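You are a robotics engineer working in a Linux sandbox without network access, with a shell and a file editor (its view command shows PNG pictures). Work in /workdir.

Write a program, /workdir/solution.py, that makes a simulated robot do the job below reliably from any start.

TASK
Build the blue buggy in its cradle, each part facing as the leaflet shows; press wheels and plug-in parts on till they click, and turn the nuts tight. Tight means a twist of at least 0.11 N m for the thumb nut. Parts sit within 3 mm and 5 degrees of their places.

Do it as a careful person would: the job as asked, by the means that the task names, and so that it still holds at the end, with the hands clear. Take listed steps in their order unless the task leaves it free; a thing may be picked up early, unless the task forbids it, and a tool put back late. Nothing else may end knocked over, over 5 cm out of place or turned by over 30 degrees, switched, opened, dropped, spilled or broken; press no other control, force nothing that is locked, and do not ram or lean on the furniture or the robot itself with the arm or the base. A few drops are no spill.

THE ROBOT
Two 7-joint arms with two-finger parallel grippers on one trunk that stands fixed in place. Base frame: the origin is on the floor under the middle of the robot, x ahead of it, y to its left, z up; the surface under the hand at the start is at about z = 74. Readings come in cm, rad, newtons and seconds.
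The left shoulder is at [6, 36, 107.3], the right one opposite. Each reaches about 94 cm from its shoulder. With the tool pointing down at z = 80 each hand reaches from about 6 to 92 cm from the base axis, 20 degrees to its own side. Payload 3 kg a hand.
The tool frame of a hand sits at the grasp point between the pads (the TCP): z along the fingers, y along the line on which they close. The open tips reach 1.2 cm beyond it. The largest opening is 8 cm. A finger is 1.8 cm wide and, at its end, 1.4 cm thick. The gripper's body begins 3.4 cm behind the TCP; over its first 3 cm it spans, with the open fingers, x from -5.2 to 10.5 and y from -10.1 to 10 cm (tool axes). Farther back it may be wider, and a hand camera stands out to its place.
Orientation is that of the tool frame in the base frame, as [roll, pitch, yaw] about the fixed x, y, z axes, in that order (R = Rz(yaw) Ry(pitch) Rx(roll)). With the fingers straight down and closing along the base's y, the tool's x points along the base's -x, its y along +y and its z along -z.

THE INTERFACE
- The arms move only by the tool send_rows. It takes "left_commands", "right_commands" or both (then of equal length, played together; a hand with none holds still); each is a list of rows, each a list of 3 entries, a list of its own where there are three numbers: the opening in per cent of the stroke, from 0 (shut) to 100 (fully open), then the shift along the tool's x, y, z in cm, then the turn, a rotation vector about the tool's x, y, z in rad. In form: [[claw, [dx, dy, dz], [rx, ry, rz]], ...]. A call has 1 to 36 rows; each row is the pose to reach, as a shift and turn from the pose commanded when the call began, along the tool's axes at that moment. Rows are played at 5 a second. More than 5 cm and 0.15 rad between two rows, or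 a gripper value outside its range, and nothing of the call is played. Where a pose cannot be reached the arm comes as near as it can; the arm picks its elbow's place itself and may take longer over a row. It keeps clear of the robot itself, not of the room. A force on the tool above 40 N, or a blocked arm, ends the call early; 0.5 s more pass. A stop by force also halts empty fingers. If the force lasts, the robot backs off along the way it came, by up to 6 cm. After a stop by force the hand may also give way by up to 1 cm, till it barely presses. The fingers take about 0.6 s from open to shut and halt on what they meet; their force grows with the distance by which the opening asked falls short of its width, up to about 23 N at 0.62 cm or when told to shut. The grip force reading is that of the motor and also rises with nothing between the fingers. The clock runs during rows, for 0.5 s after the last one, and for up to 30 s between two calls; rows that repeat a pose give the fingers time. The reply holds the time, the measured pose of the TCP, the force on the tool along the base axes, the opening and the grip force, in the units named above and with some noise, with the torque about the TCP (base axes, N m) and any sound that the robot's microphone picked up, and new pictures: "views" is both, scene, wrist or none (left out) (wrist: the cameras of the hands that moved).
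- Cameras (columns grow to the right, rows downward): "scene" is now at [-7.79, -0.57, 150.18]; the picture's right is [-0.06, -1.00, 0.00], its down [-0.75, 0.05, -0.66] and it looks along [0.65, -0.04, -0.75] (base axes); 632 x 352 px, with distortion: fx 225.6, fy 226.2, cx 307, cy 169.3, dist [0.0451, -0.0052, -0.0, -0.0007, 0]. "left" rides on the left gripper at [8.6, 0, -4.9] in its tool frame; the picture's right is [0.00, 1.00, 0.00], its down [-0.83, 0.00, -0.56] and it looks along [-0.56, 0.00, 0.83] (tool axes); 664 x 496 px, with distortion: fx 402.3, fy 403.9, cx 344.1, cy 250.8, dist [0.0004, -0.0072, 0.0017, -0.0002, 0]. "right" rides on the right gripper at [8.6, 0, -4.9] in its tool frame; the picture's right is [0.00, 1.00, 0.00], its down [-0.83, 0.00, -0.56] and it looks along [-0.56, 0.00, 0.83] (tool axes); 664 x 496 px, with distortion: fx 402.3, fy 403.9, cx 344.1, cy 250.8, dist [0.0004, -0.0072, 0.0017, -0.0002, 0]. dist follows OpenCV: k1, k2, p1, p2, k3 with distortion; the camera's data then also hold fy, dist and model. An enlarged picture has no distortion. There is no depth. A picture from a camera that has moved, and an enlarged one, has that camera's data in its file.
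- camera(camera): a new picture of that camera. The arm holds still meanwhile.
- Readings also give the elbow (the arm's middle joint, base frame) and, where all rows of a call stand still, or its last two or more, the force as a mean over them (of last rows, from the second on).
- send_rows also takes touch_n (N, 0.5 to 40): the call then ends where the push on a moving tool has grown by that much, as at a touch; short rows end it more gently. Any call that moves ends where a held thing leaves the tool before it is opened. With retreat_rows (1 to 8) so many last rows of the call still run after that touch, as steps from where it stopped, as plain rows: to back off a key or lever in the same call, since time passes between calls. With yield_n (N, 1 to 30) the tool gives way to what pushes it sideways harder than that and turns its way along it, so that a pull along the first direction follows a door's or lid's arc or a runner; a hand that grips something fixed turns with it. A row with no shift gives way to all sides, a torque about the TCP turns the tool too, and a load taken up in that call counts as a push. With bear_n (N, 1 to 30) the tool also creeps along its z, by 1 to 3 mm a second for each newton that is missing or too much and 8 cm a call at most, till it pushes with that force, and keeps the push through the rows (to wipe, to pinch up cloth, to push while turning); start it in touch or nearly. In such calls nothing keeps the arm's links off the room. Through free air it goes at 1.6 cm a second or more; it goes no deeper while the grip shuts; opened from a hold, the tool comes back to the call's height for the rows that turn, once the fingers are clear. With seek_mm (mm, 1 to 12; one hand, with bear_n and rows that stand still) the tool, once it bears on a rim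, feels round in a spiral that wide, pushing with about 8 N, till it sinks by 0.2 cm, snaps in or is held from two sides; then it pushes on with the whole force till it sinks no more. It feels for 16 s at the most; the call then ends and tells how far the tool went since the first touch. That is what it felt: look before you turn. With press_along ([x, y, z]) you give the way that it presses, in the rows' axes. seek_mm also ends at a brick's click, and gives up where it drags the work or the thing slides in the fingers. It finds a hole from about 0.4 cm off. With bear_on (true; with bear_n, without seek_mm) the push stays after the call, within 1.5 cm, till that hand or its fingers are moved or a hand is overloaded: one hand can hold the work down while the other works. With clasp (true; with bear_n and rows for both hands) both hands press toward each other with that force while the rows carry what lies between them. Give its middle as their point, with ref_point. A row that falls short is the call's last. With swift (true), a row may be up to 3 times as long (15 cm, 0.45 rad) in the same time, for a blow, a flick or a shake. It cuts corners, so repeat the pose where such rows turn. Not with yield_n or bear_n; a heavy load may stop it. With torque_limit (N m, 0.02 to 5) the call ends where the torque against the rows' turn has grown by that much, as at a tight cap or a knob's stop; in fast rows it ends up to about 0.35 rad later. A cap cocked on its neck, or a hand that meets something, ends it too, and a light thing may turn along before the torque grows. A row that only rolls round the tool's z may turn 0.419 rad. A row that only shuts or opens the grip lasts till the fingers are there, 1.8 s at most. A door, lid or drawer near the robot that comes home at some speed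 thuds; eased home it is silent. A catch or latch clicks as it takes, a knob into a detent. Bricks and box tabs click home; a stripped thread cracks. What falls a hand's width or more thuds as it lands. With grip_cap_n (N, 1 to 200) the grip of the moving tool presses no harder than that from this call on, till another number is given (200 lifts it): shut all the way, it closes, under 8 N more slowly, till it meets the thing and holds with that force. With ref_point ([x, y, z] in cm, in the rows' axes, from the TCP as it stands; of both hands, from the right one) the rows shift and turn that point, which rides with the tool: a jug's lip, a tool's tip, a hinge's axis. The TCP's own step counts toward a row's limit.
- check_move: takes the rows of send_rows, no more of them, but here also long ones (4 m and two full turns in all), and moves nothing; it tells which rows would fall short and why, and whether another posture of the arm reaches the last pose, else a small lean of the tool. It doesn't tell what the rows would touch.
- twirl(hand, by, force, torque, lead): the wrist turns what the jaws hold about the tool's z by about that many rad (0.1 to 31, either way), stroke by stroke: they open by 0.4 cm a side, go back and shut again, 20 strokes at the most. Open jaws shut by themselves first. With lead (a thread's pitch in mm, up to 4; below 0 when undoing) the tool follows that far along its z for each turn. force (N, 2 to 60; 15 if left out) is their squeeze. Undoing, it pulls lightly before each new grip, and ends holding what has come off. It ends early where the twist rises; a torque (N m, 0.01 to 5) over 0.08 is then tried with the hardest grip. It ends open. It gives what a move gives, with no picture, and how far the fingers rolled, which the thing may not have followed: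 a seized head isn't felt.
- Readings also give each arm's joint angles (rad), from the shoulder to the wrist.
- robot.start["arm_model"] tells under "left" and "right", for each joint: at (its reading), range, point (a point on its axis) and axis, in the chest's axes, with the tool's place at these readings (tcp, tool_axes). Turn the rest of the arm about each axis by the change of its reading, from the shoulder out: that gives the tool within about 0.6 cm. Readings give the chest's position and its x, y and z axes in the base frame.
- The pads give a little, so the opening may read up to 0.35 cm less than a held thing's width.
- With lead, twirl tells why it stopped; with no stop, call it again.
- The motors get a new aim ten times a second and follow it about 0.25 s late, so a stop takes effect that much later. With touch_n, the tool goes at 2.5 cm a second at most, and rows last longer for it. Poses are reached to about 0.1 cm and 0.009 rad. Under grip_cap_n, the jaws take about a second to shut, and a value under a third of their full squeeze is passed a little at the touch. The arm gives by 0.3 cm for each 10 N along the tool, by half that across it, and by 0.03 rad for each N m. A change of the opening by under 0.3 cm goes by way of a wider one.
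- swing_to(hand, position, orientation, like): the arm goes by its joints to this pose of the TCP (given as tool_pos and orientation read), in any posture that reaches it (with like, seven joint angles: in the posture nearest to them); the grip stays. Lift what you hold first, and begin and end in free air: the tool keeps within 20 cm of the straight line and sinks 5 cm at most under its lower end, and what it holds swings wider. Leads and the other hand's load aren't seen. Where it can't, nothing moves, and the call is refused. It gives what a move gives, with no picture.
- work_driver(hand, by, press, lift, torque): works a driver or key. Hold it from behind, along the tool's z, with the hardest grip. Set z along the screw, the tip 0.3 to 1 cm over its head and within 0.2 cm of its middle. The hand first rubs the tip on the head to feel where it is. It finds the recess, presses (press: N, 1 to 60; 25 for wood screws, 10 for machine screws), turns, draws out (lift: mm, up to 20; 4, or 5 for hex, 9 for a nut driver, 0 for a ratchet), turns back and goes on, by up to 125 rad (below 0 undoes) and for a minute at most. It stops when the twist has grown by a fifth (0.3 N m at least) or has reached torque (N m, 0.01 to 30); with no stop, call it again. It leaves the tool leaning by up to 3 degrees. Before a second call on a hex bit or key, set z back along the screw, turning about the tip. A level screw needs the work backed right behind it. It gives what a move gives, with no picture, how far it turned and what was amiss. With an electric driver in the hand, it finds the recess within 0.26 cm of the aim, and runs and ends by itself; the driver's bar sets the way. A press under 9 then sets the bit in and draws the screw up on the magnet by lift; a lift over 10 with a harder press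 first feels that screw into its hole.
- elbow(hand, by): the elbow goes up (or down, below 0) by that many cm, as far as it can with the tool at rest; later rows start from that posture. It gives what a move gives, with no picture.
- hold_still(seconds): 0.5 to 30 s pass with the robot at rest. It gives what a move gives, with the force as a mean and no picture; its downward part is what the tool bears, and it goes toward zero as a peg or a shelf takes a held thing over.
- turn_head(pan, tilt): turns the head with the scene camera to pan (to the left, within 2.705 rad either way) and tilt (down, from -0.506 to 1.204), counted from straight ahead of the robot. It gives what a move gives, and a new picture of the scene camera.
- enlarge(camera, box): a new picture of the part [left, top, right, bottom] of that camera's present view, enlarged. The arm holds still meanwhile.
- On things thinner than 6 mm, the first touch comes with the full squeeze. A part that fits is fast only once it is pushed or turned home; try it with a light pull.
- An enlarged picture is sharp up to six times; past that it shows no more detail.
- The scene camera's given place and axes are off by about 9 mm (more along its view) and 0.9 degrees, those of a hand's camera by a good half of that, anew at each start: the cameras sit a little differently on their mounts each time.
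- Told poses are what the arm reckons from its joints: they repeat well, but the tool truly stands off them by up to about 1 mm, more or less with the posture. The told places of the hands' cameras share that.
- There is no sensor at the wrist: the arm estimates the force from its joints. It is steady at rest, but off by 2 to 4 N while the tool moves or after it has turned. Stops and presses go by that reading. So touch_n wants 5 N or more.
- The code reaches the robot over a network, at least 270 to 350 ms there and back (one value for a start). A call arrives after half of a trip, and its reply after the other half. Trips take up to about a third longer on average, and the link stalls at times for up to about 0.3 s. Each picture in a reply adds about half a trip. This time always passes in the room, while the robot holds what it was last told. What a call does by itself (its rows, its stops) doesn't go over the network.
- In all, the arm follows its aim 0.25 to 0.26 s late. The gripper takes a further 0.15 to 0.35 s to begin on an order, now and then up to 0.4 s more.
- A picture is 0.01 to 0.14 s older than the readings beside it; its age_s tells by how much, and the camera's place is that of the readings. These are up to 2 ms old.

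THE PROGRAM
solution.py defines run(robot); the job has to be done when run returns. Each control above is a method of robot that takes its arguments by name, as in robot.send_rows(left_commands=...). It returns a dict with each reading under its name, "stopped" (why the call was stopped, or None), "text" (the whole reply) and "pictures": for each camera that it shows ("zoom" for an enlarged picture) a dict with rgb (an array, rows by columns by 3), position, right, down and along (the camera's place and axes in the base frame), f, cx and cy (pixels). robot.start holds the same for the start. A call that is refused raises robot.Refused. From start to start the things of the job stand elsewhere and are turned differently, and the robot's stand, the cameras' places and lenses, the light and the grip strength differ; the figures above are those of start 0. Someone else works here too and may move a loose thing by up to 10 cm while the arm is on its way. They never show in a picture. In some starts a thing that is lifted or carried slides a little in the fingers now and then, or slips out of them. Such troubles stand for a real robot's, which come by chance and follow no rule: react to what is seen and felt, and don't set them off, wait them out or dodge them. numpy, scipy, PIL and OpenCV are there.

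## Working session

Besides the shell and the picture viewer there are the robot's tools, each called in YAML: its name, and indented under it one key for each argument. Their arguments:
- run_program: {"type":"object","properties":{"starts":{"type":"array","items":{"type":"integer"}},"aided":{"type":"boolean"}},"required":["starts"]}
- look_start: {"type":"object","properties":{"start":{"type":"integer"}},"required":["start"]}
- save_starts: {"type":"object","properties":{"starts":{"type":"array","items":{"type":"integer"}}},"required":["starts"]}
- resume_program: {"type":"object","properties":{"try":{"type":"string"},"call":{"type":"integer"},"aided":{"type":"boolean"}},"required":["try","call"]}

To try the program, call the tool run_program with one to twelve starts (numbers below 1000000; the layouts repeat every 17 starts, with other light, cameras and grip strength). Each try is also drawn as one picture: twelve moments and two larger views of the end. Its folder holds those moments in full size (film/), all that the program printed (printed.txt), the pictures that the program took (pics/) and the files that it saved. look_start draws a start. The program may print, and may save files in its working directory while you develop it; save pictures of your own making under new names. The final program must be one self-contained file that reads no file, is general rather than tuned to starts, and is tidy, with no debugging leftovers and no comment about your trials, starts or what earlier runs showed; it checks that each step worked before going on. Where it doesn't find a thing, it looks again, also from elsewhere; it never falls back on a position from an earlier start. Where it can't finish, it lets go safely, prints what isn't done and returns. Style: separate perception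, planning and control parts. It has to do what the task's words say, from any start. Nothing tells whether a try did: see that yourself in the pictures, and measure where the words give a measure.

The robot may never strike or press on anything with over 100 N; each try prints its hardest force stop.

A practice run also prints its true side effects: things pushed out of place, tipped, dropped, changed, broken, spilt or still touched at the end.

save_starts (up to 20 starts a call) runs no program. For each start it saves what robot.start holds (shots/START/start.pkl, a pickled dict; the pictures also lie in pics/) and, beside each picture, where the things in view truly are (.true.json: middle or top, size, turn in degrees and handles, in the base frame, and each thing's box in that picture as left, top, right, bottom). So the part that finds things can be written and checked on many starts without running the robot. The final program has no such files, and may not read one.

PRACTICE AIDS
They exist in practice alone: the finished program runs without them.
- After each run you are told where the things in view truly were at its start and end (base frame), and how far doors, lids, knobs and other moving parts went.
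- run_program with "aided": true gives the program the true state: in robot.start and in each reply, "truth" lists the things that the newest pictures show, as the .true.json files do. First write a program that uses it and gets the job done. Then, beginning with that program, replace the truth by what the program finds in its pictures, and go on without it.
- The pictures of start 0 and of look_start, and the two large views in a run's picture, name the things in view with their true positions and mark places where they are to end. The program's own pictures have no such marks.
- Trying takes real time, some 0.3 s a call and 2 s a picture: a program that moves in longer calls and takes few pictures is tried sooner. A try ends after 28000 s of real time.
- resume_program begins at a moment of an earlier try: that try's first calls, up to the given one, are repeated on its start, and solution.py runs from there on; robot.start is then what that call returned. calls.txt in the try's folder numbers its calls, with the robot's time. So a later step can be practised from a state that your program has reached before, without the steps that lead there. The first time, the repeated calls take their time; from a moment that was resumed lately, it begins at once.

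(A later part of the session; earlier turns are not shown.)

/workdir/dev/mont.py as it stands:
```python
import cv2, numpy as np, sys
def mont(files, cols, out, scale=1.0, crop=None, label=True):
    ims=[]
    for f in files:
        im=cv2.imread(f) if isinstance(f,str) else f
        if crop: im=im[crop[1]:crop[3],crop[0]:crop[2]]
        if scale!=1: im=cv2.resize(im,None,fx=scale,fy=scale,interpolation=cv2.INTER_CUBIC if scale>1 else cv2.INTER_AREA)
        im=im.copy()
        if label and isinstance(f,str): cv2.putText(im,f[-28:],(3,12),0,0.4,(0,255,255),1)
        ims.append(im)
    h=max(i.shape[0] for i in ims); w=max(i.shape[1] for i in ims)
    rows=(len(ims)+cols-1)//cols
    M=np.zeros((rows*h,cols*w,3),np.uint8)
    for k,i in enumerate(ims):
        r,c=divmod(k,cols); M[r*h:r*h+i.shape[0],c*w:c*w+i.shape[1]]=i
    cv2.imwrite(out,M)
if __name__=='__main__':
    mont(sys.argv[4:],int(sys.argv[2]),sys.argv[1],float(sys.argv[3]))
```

View /workdir/runs/048_start349/film.png

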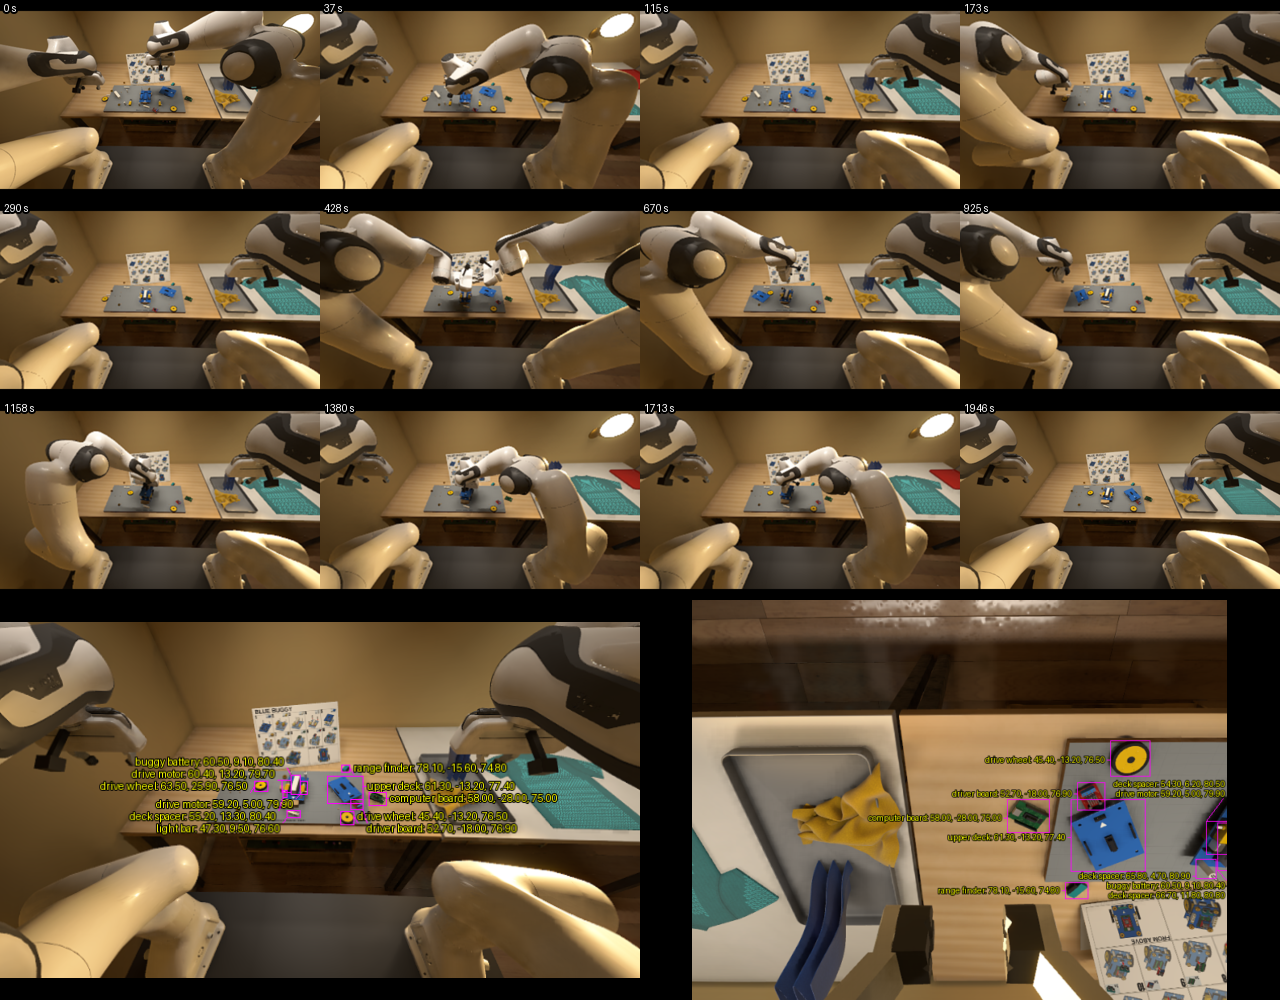

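```bash
cd /workdir && sed -n 942,1440p solution.py
```

```text
class World:
    """What the robot knows: the board with its cradle, the leaflet, the buggy so far and the loose parts."""

    POOR, FAIR, GOOD = 0.35, 0.55, 0.8

    def __init__(self, chassis):
        self.board = chassis
        self.buggy = [Body(CHASSIS, chassis)]
        self.filled = []
        self.leaflet = [Body(LEAFLET, chassis @ shift((18, 12 * s, TABLE_LEVEL)) @ LEAFLET_LEAN) for s in SIDES]
        self.loose = []
        self.reserved = []

    @property
    def chassis(self):
        return self.buggy[0].pose

    def fixtures(self):
        return [Body(shape, self.board) for shape in (TABLE, BOARD, CRADLE, PEGS)] + self.leaflet

    def bodies(self, without=None):
        return [body for body in self.fixtures() + self.buggy + self.loose if body is not without]

    def parts(self, kind):
        return [part for part in self.loose if part.kind is kind]

    def open_seats(self, kind):
        return [seat for seat in kind.seats if not any(seat is other for other in self.filled)]

    def fill(self, kind, seat):
        self.filled.append(seat)
        self.buggy.append(Part(kind.shape, self.chassis @ seat, kind))

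    def outward(self, kind, seat):
        return self.chassis[:3, :3] @ kind.outward(seat)

    def hindrances(self, kind, seats):
        """The loose parts that lie on the buggy, or where a part of this kind has to pass to reach these seats."""
        way = [Body(kind.shape, shift(out * self.outward(kind, seat)) @ self.chassis @ seat)
               for seat in seats for out in (0, kind.travel + 0.7)]
        return [part for part in self.loose if max(overlap(part, body) for body in self.buggy + way) > -0.4]

    def perched(self):
        """The loose parts that lean on the front of the board, from where they might slide off the table."""
        return [part for part in self.loose if not part.level and apply(inverse(self.board), part.middle)[0] < BOARD.low[0]]

    def free_spot(self, radius, side, without=None):
        """The point on one side of the board where a part of that radius is least in the way."""
        local = [(x, y * side, BOARD_LEVEL) for x in np.linspace(radius - 14, 13 - radius, 12)
                 for y in np.linspace(12, 32 - radius, 12) if y > min(18 + radius, 22) or abs(x + 3) > 3 + radius]
        spots = apply(self.board, local)
        free = np.min([body.distance(spots + Z) + (body.shape is PEGS) for body in self.bodies(without)[2:]]
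                      + [radius + (body.distance(spots + 5 * Z) - 4) / 2 for body in self.buggy + self.leaflet[:1]]
                      + [body.distance(spots + 3 * Z) - 1 for body in self.reserved], 0)
        return spots[np.argmax(np.minimum(free, radius + 4) - 0.08 * np.hypot(spots[:, 0] - 45, spots[:, 1]))]

    def find_board(self, views):
        jig = [Body(BOARD, self.board), Body(CRADLE, self.board)]
        fit_edges(jig, views, self.buggy + self.loose, 0.5, (0.3, 0.3, 0.03, 1e-3, 1e-3, 0.02))
        self.board = jig[0].pose

    def find_leaflet(self, views):
        for view in views:
            view.expect([Body(TABLE, shift(-4 * Z) @ self.board), Body(BOARD, self.board), *self.buggy])
        behind = self.board @ shift((24, 0, TABLE_LEVEL)) @ LEAFLET_LEAN
        sheet = Body(LEAFLET, search_level(LEAFLET_FOOT, behind, views, (8, 25, 0.25)))
        fit_edges([sheet], views, self.buggy, 2.5, (2, 2, 0.02, 1e-3, 1e-3, 0.1))
        self.leaflet = [sheet, Body(LEAFLET_BASE, sheet.pose @ inverse(LEAFLET_LEAN))]

    def prepare(self, views, without=None):
        """Tells the views what is known, and gives the known bodies and their relief."""
        known = self.bodies(without)
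        for view in views:
            view.expect(known)
        return Relief(known, self.board[:3, 3]), known

    def missing(self, kind):
        return len(self.open_seats(kind)) - len(self.parts(kind))

    def take_stock(self, views):
        """Looks in the views for all parts that are not accounted for, the large kinds first."""
        for kind in sorted(KINDS, key=lambda kind: -appearance(kind.shape)[2].mean()):
            tried, parts = [], []
            for least in self.GOOD, 0.7, self.FAIR:
                if self.missing(kind):
                    relief, known = self.prepare(views)
                    spots = [spot for spot in relief.spots(kind, views)
                             if all(np.linalg.norm(spot - other) > 1 for other in tried)][:self.missing(kind) + 2]
                    tried += spots
                    parts += [recognise(kind, spot, views, relief, known) for spot in spots]
                for part in sorted(parts, key=lambda part: -part.quality):
                    if self.missing(kind) and part.quality > least and all(overlap(part, body) < 0.4 for body in self.bodies()):
                        self.loose.append(part)
                        parts.remove(part)

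    def forget_absent(self, views):
        """Drops the loose parts at whose places the views show something else."""
        for view in views:
            view.expect(self.fixtures() + self.buggy)
        for part in list(self.loose):
            seeing = [view for view in views if view.shows(part.middle)]
            if len(seeing) > 1 and judge(replace(part), seeing, self.bodies(part), slack=(0.1, 0.03)).quality < self.POOR:
                self.loose.remove(part)

    def examine(self, part, views):
        """Finds a loose part anew in close views, and drops it if it is not there."""
        if not views:
            return
        relief, known = self.prepare(views, part)
        found = max(recognise(part.kind, part.middle, views, relief, known),
                    judge_lying(part.kind, part.pose, views, relief, known), key=lambda part: part.quality)
        part.pose, part.quality, part.examined = found.pose, found.quality, True
        if part.quality < self.FAIR:
            self.loose.remove(part)

    def confirm(self, part, view):
        """Refines a loose part's pose by a view from just over it, and tells whether it lies as was thought.

        The part is in the hand's shadow in that view, so it takes clear evidence to overrule a close examination.
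        """
        relief, known = self.prepare([view], part)
        slack = LEVEL_SLACK if part.level else (0.15, 0.04)
        same = judge(replace(part), [view], known, reach=0.3, slack=slack)
        rival = recognise(part.kind, part.middle, [view], relief, known)
        distance, angle = mismatch(part.kind, rival.pose, same.pose)
        elsewhere, trusted = distance > 0.6 or angle > 0.4, part.examined and part.quality > 0.7
        if elsewhere and rival.quality > max(same.quality + 0.03, 0.7 * trusted):
            part.pose = rival.pose
            return False
        if not elsewhere and rival.quality > same.quality + 0.1 and rival.level and part.level:
            same = rival
        if same.quality < self.POOR - 0.15 * trusted:
            return False
        part.pose = nearest_twin(part.kind, same.pose, part.pose)
        return True

    def follow_buggy(self, views, others=()):
        """Refits the buggy, which has play in its cradle and may drag the board along.

        It gives False if the views have a fair sight of its place, and it is not there.
        """
        others = [Body(CRADLE, self.board), *self.loose, *others]
        level = shift(Z * (self.board[2, 3] - self.chassis[2, 3])) @ levelled(CHASSIS, self.chassis)

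        def placed(T):
            return [Body(body.shape, T @ inverse(self.chassis) @ body.pose) for body in self.buggy]

        def fitted(T):
            bodies = placed(T)
            fit = fit_edges(bodies, views, others, 0.25, (0.15, 0.15, 0.06, 0.002, 0.002, 0.02))
            return fit.agreement - max(0, abs(bodies[0].pose[2, 3] - level[2, 3]) - 0.15), bodies

        poses, bodies = stirred(level, 0 * Z, level_steps((1.3, 1.3, 0.05))), placed(level)
        scores, in_sight = -0.03 * np.linalg.norm(poses[:, :2, 3] - level[:2, 3], axis=1), 0
        for view in views:
            edges = np.vstack([np.hstack(outline(body, view, [b for b in bodies + others if b is not body])) for body in bodies])
            in_sight += len(edges)
            if len(edges):
                local = np.c_[apply(inverse(level), edges[:, :3]), edges[:, 3:] @ level[:3, :3]]
                scores += Sketch(view, edges[:, :3].mean(0), 14).score(CHASSIS, poses, local[::2])
        firm, pushed = fitted(level), fitted(poses[scores.argmax()])
        hidden = in_sight < 150
        agreement, bodies = pushed if pushed[0] > firm[0] + 0.04 and not hidden else firm
        if agreement > self.POOR:
            for body, found in zip(self.buggy, bodies):
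                body.pose = found.pose
            offset = step_between(self.board, self.chassis) * [1, 1, 0, 0, 0, 1]
            play = np.repeat([0.35, 0.05], 3)
            self.board = nudged(self.board, offset - np.clip(offset, -play, play))
        return agreement > self.POOR or hidden

    def find_held(self, part, tool, view):
        """The part as it sits in the fingers, between whose pads it may have slid or turned."""
        view.expect(self.bodies())
        axes = tool[:3, :3]
        firm = judge(replace(part), [view], [], reach=0.25, slack=(0.08, 0.1, 0.08, 0.015, 0.015, 0.015), axes=axes)
        slips = itertools.product(np.linspace(-1.5, 1.5, 11), np.linspace(-0.9, 1.2, 8), np.linspace(-0.9, 0.9, 13))
        steps = np.array([np.r_[axes @ (x, 0, z), axes @ (0, angle, 0)] for x, z, angle in slips])
        poses = stirred(part.pose, part.shape.middle, steps)
        rate = rating(part.shape, part.middle, [view])
        slid = [judge(replace(part, pose=T), [view], [], reach=0.3, slack=(0.4, 0.1, 0.4, 0.03, 0.2, 0.03), axes=axes)
                for T in (part.pose, *poses[np.argsort(-rate(poses))[:3]])]
        found = max(firm, *slid, key=lambda found: found.quality - (found is not firm) * (
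            0.04 + np.dot(mismatch(part.kind, found.pose, part.pose), (0.07, 0.25))))
        return replace(found, pose=nearest_twin(part.kind, found.pose, part.pose))

    def find_seated(self, kind, seat, views):
        """The part that has just been put on a seat."""
        known = self.prepare(views)[1]
        home, proud = (judge(Part(kind.shape, self.chassis @ shift(out * kind.outward(seat)) @ seat, kind), views, known,
                             reach=0.35, slack=(0.2, 0.05)) for out in (0, 0.45))
        return proud if proud.quality > home.quality + 0.03 else home


# ======================================================================================
# Planning
# ======================================================================================

HANDS = {'left': 1, 'right': -1}


class Linkage:
    """The kinematics of one arm. It prefers postures with the elbow straight up."""

    MARGIN = 0.1

    def __init__(self, start, hand):
        model = start['arm_model'][hand]
        chest = pose(np.transpose(start['chest axes']), start['chest position'])
        self.zero = np.array(model['at'])
        self.lowest, self.highest = np.transpose(model['range']) + [[self.MARGIN], [-self.MARGIN]]
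        self.points = apply(chest, model['point'])
        self.axes = unit(model['axis'] @ chest[:3, :3].T)
        axes = Rotation.from_matrix(chest[:3, :3] @ np.transpose(model['tool_axes']))
        self.tool = pose(axes.as_matrix(), apply(chest, model['tcp']))

    def forward(self, joints):
        """Tool poses, joint points and joint axes for rows of joint angles."""
        R, p = np.tile(np.eye(3), (len(joints), 1, 1)), np.zeros((len(joints), 3))
        points, axes = [], []
        for point, axis, angle in zip(self.points, self.axes, (joints - self.zero).T[:, :, None, None]):
            points.append(R @ point + p)
            axes.append(R @ axis)
            K = np.cross(np.eye(3), axis)
            R = R @ (np.eye(3) + np.sin(angle) * K + (1 - np.cos(angle)) * (K @ K))
            p = points[-1] - R @ point
        tools = np.tile(np.eye(4), (len(joints), 1, 1))
        tools[:, :3, :3], tools[:, :3, 3] = R, p
        return tools @ self.tool, np.stack(points, 1), np.stack(axes, 1)

    def tool_at(self, joints):
        return self.forward(joints[None])[0][0]

    def descend(self, targets, joints, quick=False):
        """Joint angles near the given ones that reach the targets, and whether they do."""
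        for posture_weight in ([] if quick else [4] * 14 + [0.5] * 4) + [0] * 6:
            tools, points, axes = self.forward(joints)
            twist = Rotation.from_matrix(targets[:, :3, :3] @ tools[:, :3, :3].transpose(0, 2, 1)).as_rotvec()
            error = np.c_[targets[:, :3, 3] - tools[:, :3, 3], 25 * twist]
            J = np.concatenate([np.cross(axes, tools[:, None, :3, 3] - points), 25 * axes], 2)
            pull = posture_weight ** 2 * np.eye(7)[2]
            step = np.linalg.solve(J @ J.transpose(0, 2, 1) + np.diag(pull + 4),
                                   J @ error[:, :, None] - (pull * joints)[:, :, None])[:, :, 0]
            step /= np.maximum(1, np.abs(step).max(1, keepdims=True) / 0.5)
            joints = np.clip(joints + step, self.lowest, self.highest)
        return joints, np.linalg.norm(error, axis=1) < 0.15

    def solve(self, targets):
        """For each tool pose the easiest posture and its strain (infinite where there is none)."""
        targets = np.reshape(targets, (-1, 4, 4))
        guesses = np.tile([[0, 0.3, 0, 2.1, roll, 0.9, 0] for roll in (0, 1.4, -1.4)], (len(targets), 1))
        wanted = np.repeat(targets, 3, 0)
        reach = wanted[:, :3, 3] - 20 * wanted[:, :3, 2] - self.points[0]
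        guesses[:, 0] = np.arctan2(reach[:, 1], reach[:, 0]) * self.axes[0, 2]
        tools, _, axes = self.forward(guesses)
        have, want = tools[:, :3, :2].transpose(0, 2, 1), wanted[:, :3, :2].transpose(0, 2, 1)
        spin = np.arctan2(dot(np.cross(have, want).sum(1), axes[:, 6]), dot(have, want).sum(1))
        middle = (self.lowest + self.highest) / 2
        guesses[:, 6] = (spin - middle[6] + np.pi) % (2 * np.pi) - np.pi + middle[6]
        joints, reached = self.descend(wanted, np.clip(guesses, self.lowest, self.highest))
        room = np.minimum(joints - self.lowest, self.highest - joints)
        strain = (joints ** 2 @ [0, 0, 1, 0, 0.15, 0, 0.03] + 2 * np.maximum(0, 0.35 - room).sum(1)
                  + 3 * np.maximum(0, 0.3 - joints[:, 5]) + 2 * np.maximum(0, 1 - joints[:, 3]))
        strain = np.where(reached, strain, np.inf).reshape(-1, 3)
        return joints.reshape(-1, 3, 7)[np.arange(len(targets)), strain.argmin(1)], strain.min(1)

    def limbs(self, joints):
        """Points along the middle of the arm, from the elbow to the hand, for rows of joint angles."""
        tools, points, _ = self.forward(np.atleast_2d(joints))
        tips, along = tools[:, :3, 3], tools[:, :3, 2]
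        forearm = [points[:, 3] + share * (points[:, 4] - points[:, 3]) for share in np.linspace(0, 1, 6)]
        return np.stack(forearm + [tips - back * along for back in (25, 19, 13)], 1)


@functools.cache
def hand_points(least, most):
    """Rows of a point on the hand and the room it needs, with the fingers sweeping between two gaps."""
    rows = [np.c_[PALM.skin, np.full(len(PALM.skin), 0.45)]]
    for z, side in itertools.product(np.linspace(1.2, -3.4, 12), SIDES):
        x, y = np.meshgrid(np.linspace(-0.9, 0.9, 6), np.linspace(least / 2, most / 2 + finger_thickness(z), 6))
        rim = (z > 1) | (np.abs(x) == x.max()) | (y == y.min()) | (y == y.max())
        rows.append(np.c_[x[rim], side * y[rim], np.tile([z, 0.1], (rim.sum(), 1))])
    return np.vstack(rows)


def room(tool, points, bodies, limits=(-1, 4)):
    """The least distance from points on the hand to the bodies, in multiples of what they need, within limits."""
    least, needs, points = limits[1], points[:, 3], tool[:3, :3] @ points[:, :3].T + tool[:3, 3:]
    poses = np.array([body.pose for body in bodies])
    corners = poses[:, :3, :3] @ [body.shape.corners.T for body in bodies] + poses[:, :3, 3:]
    gaps = np.maximum(corners.min(2) - points.max(1), points.min(1) - corners.max(2)).max(1)
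    for k in np.flatnonzero(gaps < least * needs.max()):
        shape, local = bodies[k].shape, poses[k, :3, :3].T @ (points - poses[k, :3, 3:])
        near = np.maximum(shape.low[:, None] - local, local - shape.high[:, None]).max(0) < least * needs
        if near.any():
            least = min(least, (shape.distance(local.T[near]) / needs[near]).min())
            if least < limits[0]:
                return limits[0]
    return least


@dataclass(eq=False)
class Grip:
    """A tool pose in a part's axes."""
    pose: np.ndarray
    width: float
    cost: float = 0.0


@functools.cache
def grips(kind):
    """All the ways to hold a part, but for those that its symmetry gives."""
    found, part = [], [Body(kind.shape, np.eye(4))]
    for pinch, side in itertools.product(kind.pinches, SIDES if len(kind.twins) == 1 else [1]):
        closing, approach = side * pinch.axis, Y if pinch.axis[2] else -Z
        square = pose(np.c_[np.cross(closing, approach), closing, approach], pinch.centre)
        pad = np.array(list(itertools.product(np.linspace(-0.75, 0.75, 11), [pinch.width / 2], np.linspace(-0.9, 1.05, 14))))
        for step in range(32):
            anchors = [(0, bite, pinch.bites[0] - bite) for bite in pinch.bites]
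            anchors += [(0.55 * s, 0.33, 0.5) for s in SIDES if step % 8 in (2, 3, 4, 5, 6)]
            for aside, bite, cost in anchors:
                T = square @ turn(Y * step * np.pi / 16) @ shift((aside, 0, bite - 1.2))
                if (room(T, hand_points(pinch.width + 0.3, pinch.width + 0.7), part) >= 1
                        and all(np.sum(kind.shape.distance(apply(T, pad * [1, s, 1])) < 0.08) > 1 for s in SIDES)):
                    found.append(Grip(T, pinch.width, pinch.cost + cost))
    return found


def pinch_at(skin, x, tip):
    """The bounds in y at which pads at x, with their tips at that z, meet these points, and how askew they meet them."""
    inner, outer = (skin[(np.abs(skin[:, 0] - x) < 0.9 + margin) & (skin[:, 2] < tip + margin)] for margin in (-0.25, 0.15))
    bounds = outer[:, 1].min(), outer[:, 1].max()
    first, second = (inner[np.abs(inner[:, 1] - bound) < 0.04, ::2] for bound in bounds)
    return bounds, np.linalg.norm(first[:, None] - second, axis=2).min(initial=np.inf) / max(np.ptp(bounds), 0.1)


def makeshift_grips(part):
    """Holds from above at any edge or corner of a part, good enough to lift it out of a tight place."""
    found, axes = [], np.concatenate((part.pose @ part.kind.twins)[:, :3, :3], 1).T
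    axes = unit(np.unique(np.r_[axes, -axes].round(3), axis=0))
    closings = [(axis, 0) for axis in axes if abs(axis[2]) < 0.3]
    closings += [(axis, 1) for axis in ROUND[:, :3, 0] if np.max(axes @ axis) < np.cos(8 * DEG)]
    for (closing, cost), lean in itertools.product(closings, np.radians(range(-45, 50, 15))):
        approach = unit(closing[2] * closing - Z)
        frame = pose(np.c_[np.cross(closing, approach), closing, approach], part.middle) @ turn(lean * Y)
        skin = apply(inverse(frame), part.skin)
        for x, bite in itertools.product(np.linspace(skin[:, 0].min() - 0.3, skin[:, 0].max() + 0.3, 9), (1.4, 0.95, 0.6, 0.35)):
            tip = skin[np.abs(skin[:, 0] - x) < 0.9, 2].min() + bite
            bounds, askew = pinch_at(skin, x, tip)
            if askew < 0.4 and 0.6 < np.ptp(bounds) < 7:
                tool = frame @ shift((x, np.mean(bounds), tip - 1.2))
                found.append(Grip(inverse(part.pose) @ tool, round(np.ptp(bounds), 1),
                                  cost + 0.3 * abs(x) + 0.3 / bite + 3 * (askew > 0.15)))
    return found


@dataclass(eq=False)
class Stance:
    """A hand at a tool pose, the arm's posture there, and how far the fingers open. It is false if there is none."""
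    hand: str = None
    tool: np.ndarray = None
    joints: np.ndarray = None
    cost: float = np.inf
    grip: Grip = None
    opening: float = 8.0

    def __bool__(self):
        return bool(np.isfinite(self.cost))


class Access:
    """The ways in which one hand can take or leave a part at any one of several poses."""

    TAKING, LEAVING = (1.4, 0.7), (0.9, 0.45)

    def __init__(self, planner, hand, poses, holds, obstacles, costs=0.0, part=None, seat=None, sideways=0 * Z):
        self.planner, self.hand, self.holds, self.obstacles, self.part, self.seat = planner, hand, holds, obstacles, part, seat
        self.plays, self.sideways = self.TAKING if part else self.LEAVING, sideways
        self.tools = np.asarray(poses)[None] @ np.array([grip.pose for grip in holds])[:, None]
        lean = np.arccos(np.clip(-self.tools[..., 2, 2], -1, 1))
        level, low_camera = np.abs(self.tools[..., 2, 1]) < 0.65, np.maximum(0, -self.tools[..., 2, 0])
        self.costs = np.where((lean < 72 * DEG) & level, lean ** 2 + low_camera ** 2 + costs, np.inf)
        self.bounds = self.costs.min(1)
        self.joints, self.unsolved = np.zeros((*self.costs.shape, 7)), np.isfinite(self.costs)
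        self.best = functools.cache(self.choose)

    def solve(self, index):
        """Works out the arm's postures for one of the grips, and for its neighbours in the same go."""
        rows, columns = np.nonzero(self.unsolved)
        batch = np.argsort(np.abs(rows - index))[:120]
        batch = rows[batch], columns[batch]
        self.joints[batch], strain = self.planner.postures(self.hand, self.tools[batch])
        lifts = self.planner.linkages[self.hand].descend(shift(6 * Z) @ self.tools[batch], self.joints[batch], quick=True)[1]
        self.costs[batch] += strain + np.where(lifts, 0, 1.5 if self.part else np.inf)
        self.unsolved[batch] = False

    def choose(self, index):
        """The best stance for one of the grips."""
        if self.unsolved[index].any():
            self.solve(index)
        grip, tools, costs, best = self.holds[index], self.tools[index], self.costs[index], Stance()
        for k in np.argsort(costs):
            for rank, play in enumerate(self.plays):
                if costs[k] + 0.4 * rank < best.cost - 0.05:
                    opening = min(8, grip.width + play)
                    free = self.free_way(tools[k], hand_points(grip.width + 0.1, opening))
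                    cost = costs[k] + 0.4 * rank + 0.12 * (4 - free) ** 2
                    if free > 1 and cost < best.cost and self.planner.can_rise(self.hand, tools[k], self.joints[index, k]):
                        best = Stance(self.hand, tools[k], self.joints[index, k], cost, grip, opening)
        return best

    def free_way(self, tool, points):
        """The least room that the hand has at a pose and on its way out and up from there."""
        free, out = 4, shift(self.sideways) @ tool
        for T in [tool] + [above(out, height) for height in (0, 2, 5) if height or self.sideways.any()]:
            if free > 1:
                free = room(T, points, self.obstacles, (1, free))
        return free


def above(tool, distance):
    """The pose that far up from a tool pose, going square to the line on which the fingers close."""
    return shift(distance * unit(Z - tool[2, 1] * tool[:3, 1])) @ tool


@dataclass
class Move:
    """A part's way from where it lies to a seat, or to a free spot if there is no seat."""
    part: Part = None
    take: Stance = None
    leave: Stance = None
    seat: np.ndarray = None
    cost: float = np.inf
    give: Stance = None
    receive: Stance = None

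    def __bool__(self):
        return self.part is not None

    def dearer(self, extra):
        return replace(self, cost=self.cost + extra)


class Planner:
    """Chooses grips, postures, viewpoints and routes."""

    # The straight stretch over which two hands come together and part again.
    RUN_UP = 11.0
    # The height from which a hand looks at a part just before it takes it.
    HOVER = 5.0
    # A move that costs less than this is taken without a search for other kinds of move.
    EASY = 6.0

    def __init__(self, start, world):
        self.linkages = {hand: Linkage(start, hand) for hand in HANDS}
        self.world, self.tried, self.rests = world, [], {}
        self.rests = {hand: self.resting(hand) for hand in HANDS}

    def obstacles(self, without=None):
        return [Body(SURROUNDS, self.world.board)] + self.world.bodies(without)

    def limb_room(self, hand, joints):
        """For rows of joint angles, how far the middle of the arm stays from tall things."""
        limbs = self.linkages[hand].limbs(joints)
        tall = [Body(TRUNK, np.eye(4)), Body(SURROUNDS, self.world.board), *self.world.leaflet]
        tall += [Body(HAND_BOUNDS, rest.tool) for rest in self.rests.values() if rest.hand != hand]
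        return np.min([body.distance(limbs.reshape(-1, 3)).reshape(limbs.shape[:2]) for body in tall], (0, 2))

    def postures(self, hand, tools):
        """Joint angles for tool poses, with costs that grow near walls, the arm's own column and poses tried before."""
        joints, costs = self.linkages[hand].solve(tools)
        free = self.limb_room(hand, joints)
        costs += np.where(free < 8, np.inf, 0.2 * np.maximum(0, 12 - free))
        palms = tools[:, :2, :3] @ PALM.skin.T + tools[:, :2, 3:] - self.linkages[hand].points[0, :2, None]
        costs += np.maximum(0, 14 - np.linalg.norm(palms, axis=1).min(1))
        costs += 0.03 * np.maximum(0, -HANDS[hand] * tools[:, 1, 3] - 8)
        repeats = sum(np.exp(-np.sum(((tools - tried.tool) * [2, 2, 2, 0.4]) ** 2, (-2, -1)))
                      for tried in self.tried if tried.hand == hand)
        return joints, costs + np.where(repeats > 2.6, np.inf, 2 * repeats)

    def takings(self, parts, makeshift=False):
        holds = [makeshift_grips(part) if makeshift else grips(part.kind) for part in parts]
        return [Access(self, hand, part.pose @ part.kind.twins[:1 if makeshift else None], some, self.obstacles(part), part=part)
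                for part, some in zip(parts, holds) if some for hand in HANDS]

    def hold_on(self, part):
        """The easiest stance in which a hand holds a part where it is."""
        stances = [take.best(k) for take in self.takings([part]) for k in np.argsort(take.bounds)[:40]]
        return min(stances, key=lambda stance: stance.cost + stance.grip.cost if stance else np.inf)

    def seating(self, hand, kind, seat, without):
        access = Access(self, hand, self.world.chassis @ seat @ kind.twins, grips(kind), self.obstacles(without),
                        seat=seat, sideways=self.world.outward(kind, seat) * [1.5, 1.5, 0])
        if kind.joint == 'screws':
            askew = [grip.pose[2, 2] > -np.cos(8 * DEG) for grip in grips(kind)]
            access.costs[askew] = access.bounds[askew] = np.inf
        return access
```

```bash
cd /workdir && rm -f dev/v.png dev/v2.png && python - <<'E'
import sys,glob; sys.path.insert(0,'dev')
from mont import mont
import cv2,numpy as np
def M(k,ns,out):
    fs=[glob.glob(f'runs/048_start{k}/pics/{n:03d}_*.png')[0] for n in ns]
    mont(fs,5,out,0.6); im=cv2.imread(out); cv2.imwrite(out,(255*(im/255.)**0.7).astype(np.uint8))
M(349,[153,159,166,174,185,204,210,222,224,229,233,241,264,270,274,279,281,286,290,295,297,306,312,330,336],'dev/v.png')
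M(342,[592,598,609,615,617,619,624,628,632,640,646,666,671,673,677,686,696,706],'dev/v2.png')
E
sed -n '200,290p' runs/048_start349/calls.txt | awk '{printf "%s:%s:%s ", $1,$2,substr($4,1,4)}'; echo; sed -n '540,648p' runs/048_start342/calls.txt | awk '{printf "%s:%s:%s ", $1,$2,substr($4,1,4)}'
```

```text
200:472.7:send 201:476.1:swin 202:478.6:swin 203:480.7:send 204:481.0:came 205:484.4:swin 206:484.8:came 207:490.2:swin 208:490.5:came 209:493.2:swin 210:493.5:came 211:497.1:swin 212:497.6:came 213:502.7:swin 214:503.0:came 215:508.1:swin 216:509.8:send 217:510.1:came 218:514.0:send 219:515.4:send 220:517.2:send 221:519.3:swin 222:519.7:came 223:521.5:send 224:521.8:came 225:523.5:send 226:523.8:came 227:526.1:send 228:534.7:send 229:536.4:send 230:538.4:send 231:538.8:came 232:540.4:send 233:544.6:swin 234:546.2:send 235:546.5:came 236:550.4:send 237:551.8:send 238:553.7:send 239:556.7:swin 240:557.0:came 241:559.3:send 242:559.6:came 243:561.9:send 244:567.7:send 245:569.3:send 246:569.7:came 247:572.2:send 248:577.5:send 249:579.1:send 250:579.4:came 251:583.4:send 252:600.9:send 253:602.5:send 254:602.9:came 255:604.5:send 256:604.9:came 257:607.5:send 258:625.0:send 259:626.0:send 260:627.7:send 261:631.4:swin 262:635.2:swin 263:636.5:send 264:636.8:came 265:639.8:send 266:641.7:send 267:643.3:send 268:646.0:swin 269:648.1:send 270:648.4:came 271:651.9:swin 272:652.2:came 273:657.6:swin 274:657.9:came 275:661.1:swin 276:661.4:came 277:664.9:swin 278:665.2:came 279:670.3:swin 280:670.6:came 281:674.3:swin 282:674.6:enla 283:678.3:swin 284:678.6:enla 285:680.8:swin 286:682.5:send 287:682.8:came 288:686.8:send 289:688.2:send 290:690.1:send 
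540:1395.1:send 541:1395.4:came 542:1398.3:send 543:1400.0:send 544:1402.0:send 545:1407.9:swin 546:1409.2:send 547:1409.5:enla 548:1413.4:swin 549:1413.9:enla 550:1418.4:swin 551:1419.9:send 552:1420.2:came 553:1424.0:send 554:1426.0:send 555:1427.9:send 556:1429.8:swin 557:1431.6:swin 558:1432.0:came 559:1434.7:send 560:1435.1:came 561:1437.0:send 562:1437.3:came 563:1441.5:send 564:1445.8:send 565:1447.4:send 566:1447.8:came 567:1452.2:send 568:1456.6:send 569:1458.2:send 570:1458.6:came 571:1463.9:send 572:1475.2:send 573:1476.9:send 574:1477.2:came 575:1482.0:send 576:1486.4:send 577:1488.1:send 578:1489.8:send 579:1492.1:swin 580:1494.3:swin 581:1495.8:send 582:1496.1:came 583:1499.2:send 584:1500.6:send 585:1502.5:send 586:1504.5:swin 587:1505.8:send 588:1506.1:came 589:1509.7:swin 590:1510.0:came 591:1515.0:swin 592:1515.3:came 593:1518.5:swin 594:1518.9:came 595:1522.4:swin 596:1522.8:came 597:1527.8:swin 598:1528.2:came 599:1530.8:swin 600:1531.3:enla 601:1535.2:swin 602:1535.6:enla 603:1539.3:swin 604:1542.2:swin 605:1544.5:swin 606:1546.7:send 607:1547.0:came 608:1550.9:send 609:1552.7:send 610:1554.6:send 611:1557.4:swin 612:1557.7:came 613:1560.5:send 614:1560.9:came 615:1565.6:send 616:1567.8:send 617:1569.8:send 618:1570.2:came 619:1572.8:send 620:1574.5:swin 621:1576.1:send 622:1579.5:send 623:1581.5:send 624:1583.7:send 625:1585.5:send 626:1587.5:send 627:1587.9:came 628:1590.5:send 629:1594.2:swin 630:1595.3:send 631:1598.7:send 632:1600.5:send 633:1602.8:send 634:1604.4:send 635:1606.4:send 636:1606.8:came 637:1609.5:send 638:1613.0:swin 639:1616.0:swin 640:1617.5:send 641:1620.5:send 642:1623.3:send 643:1625.8:send 644:1627.2:send 645:1629.2:send 646:1629.5:came 647:1633.2:swin 
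```

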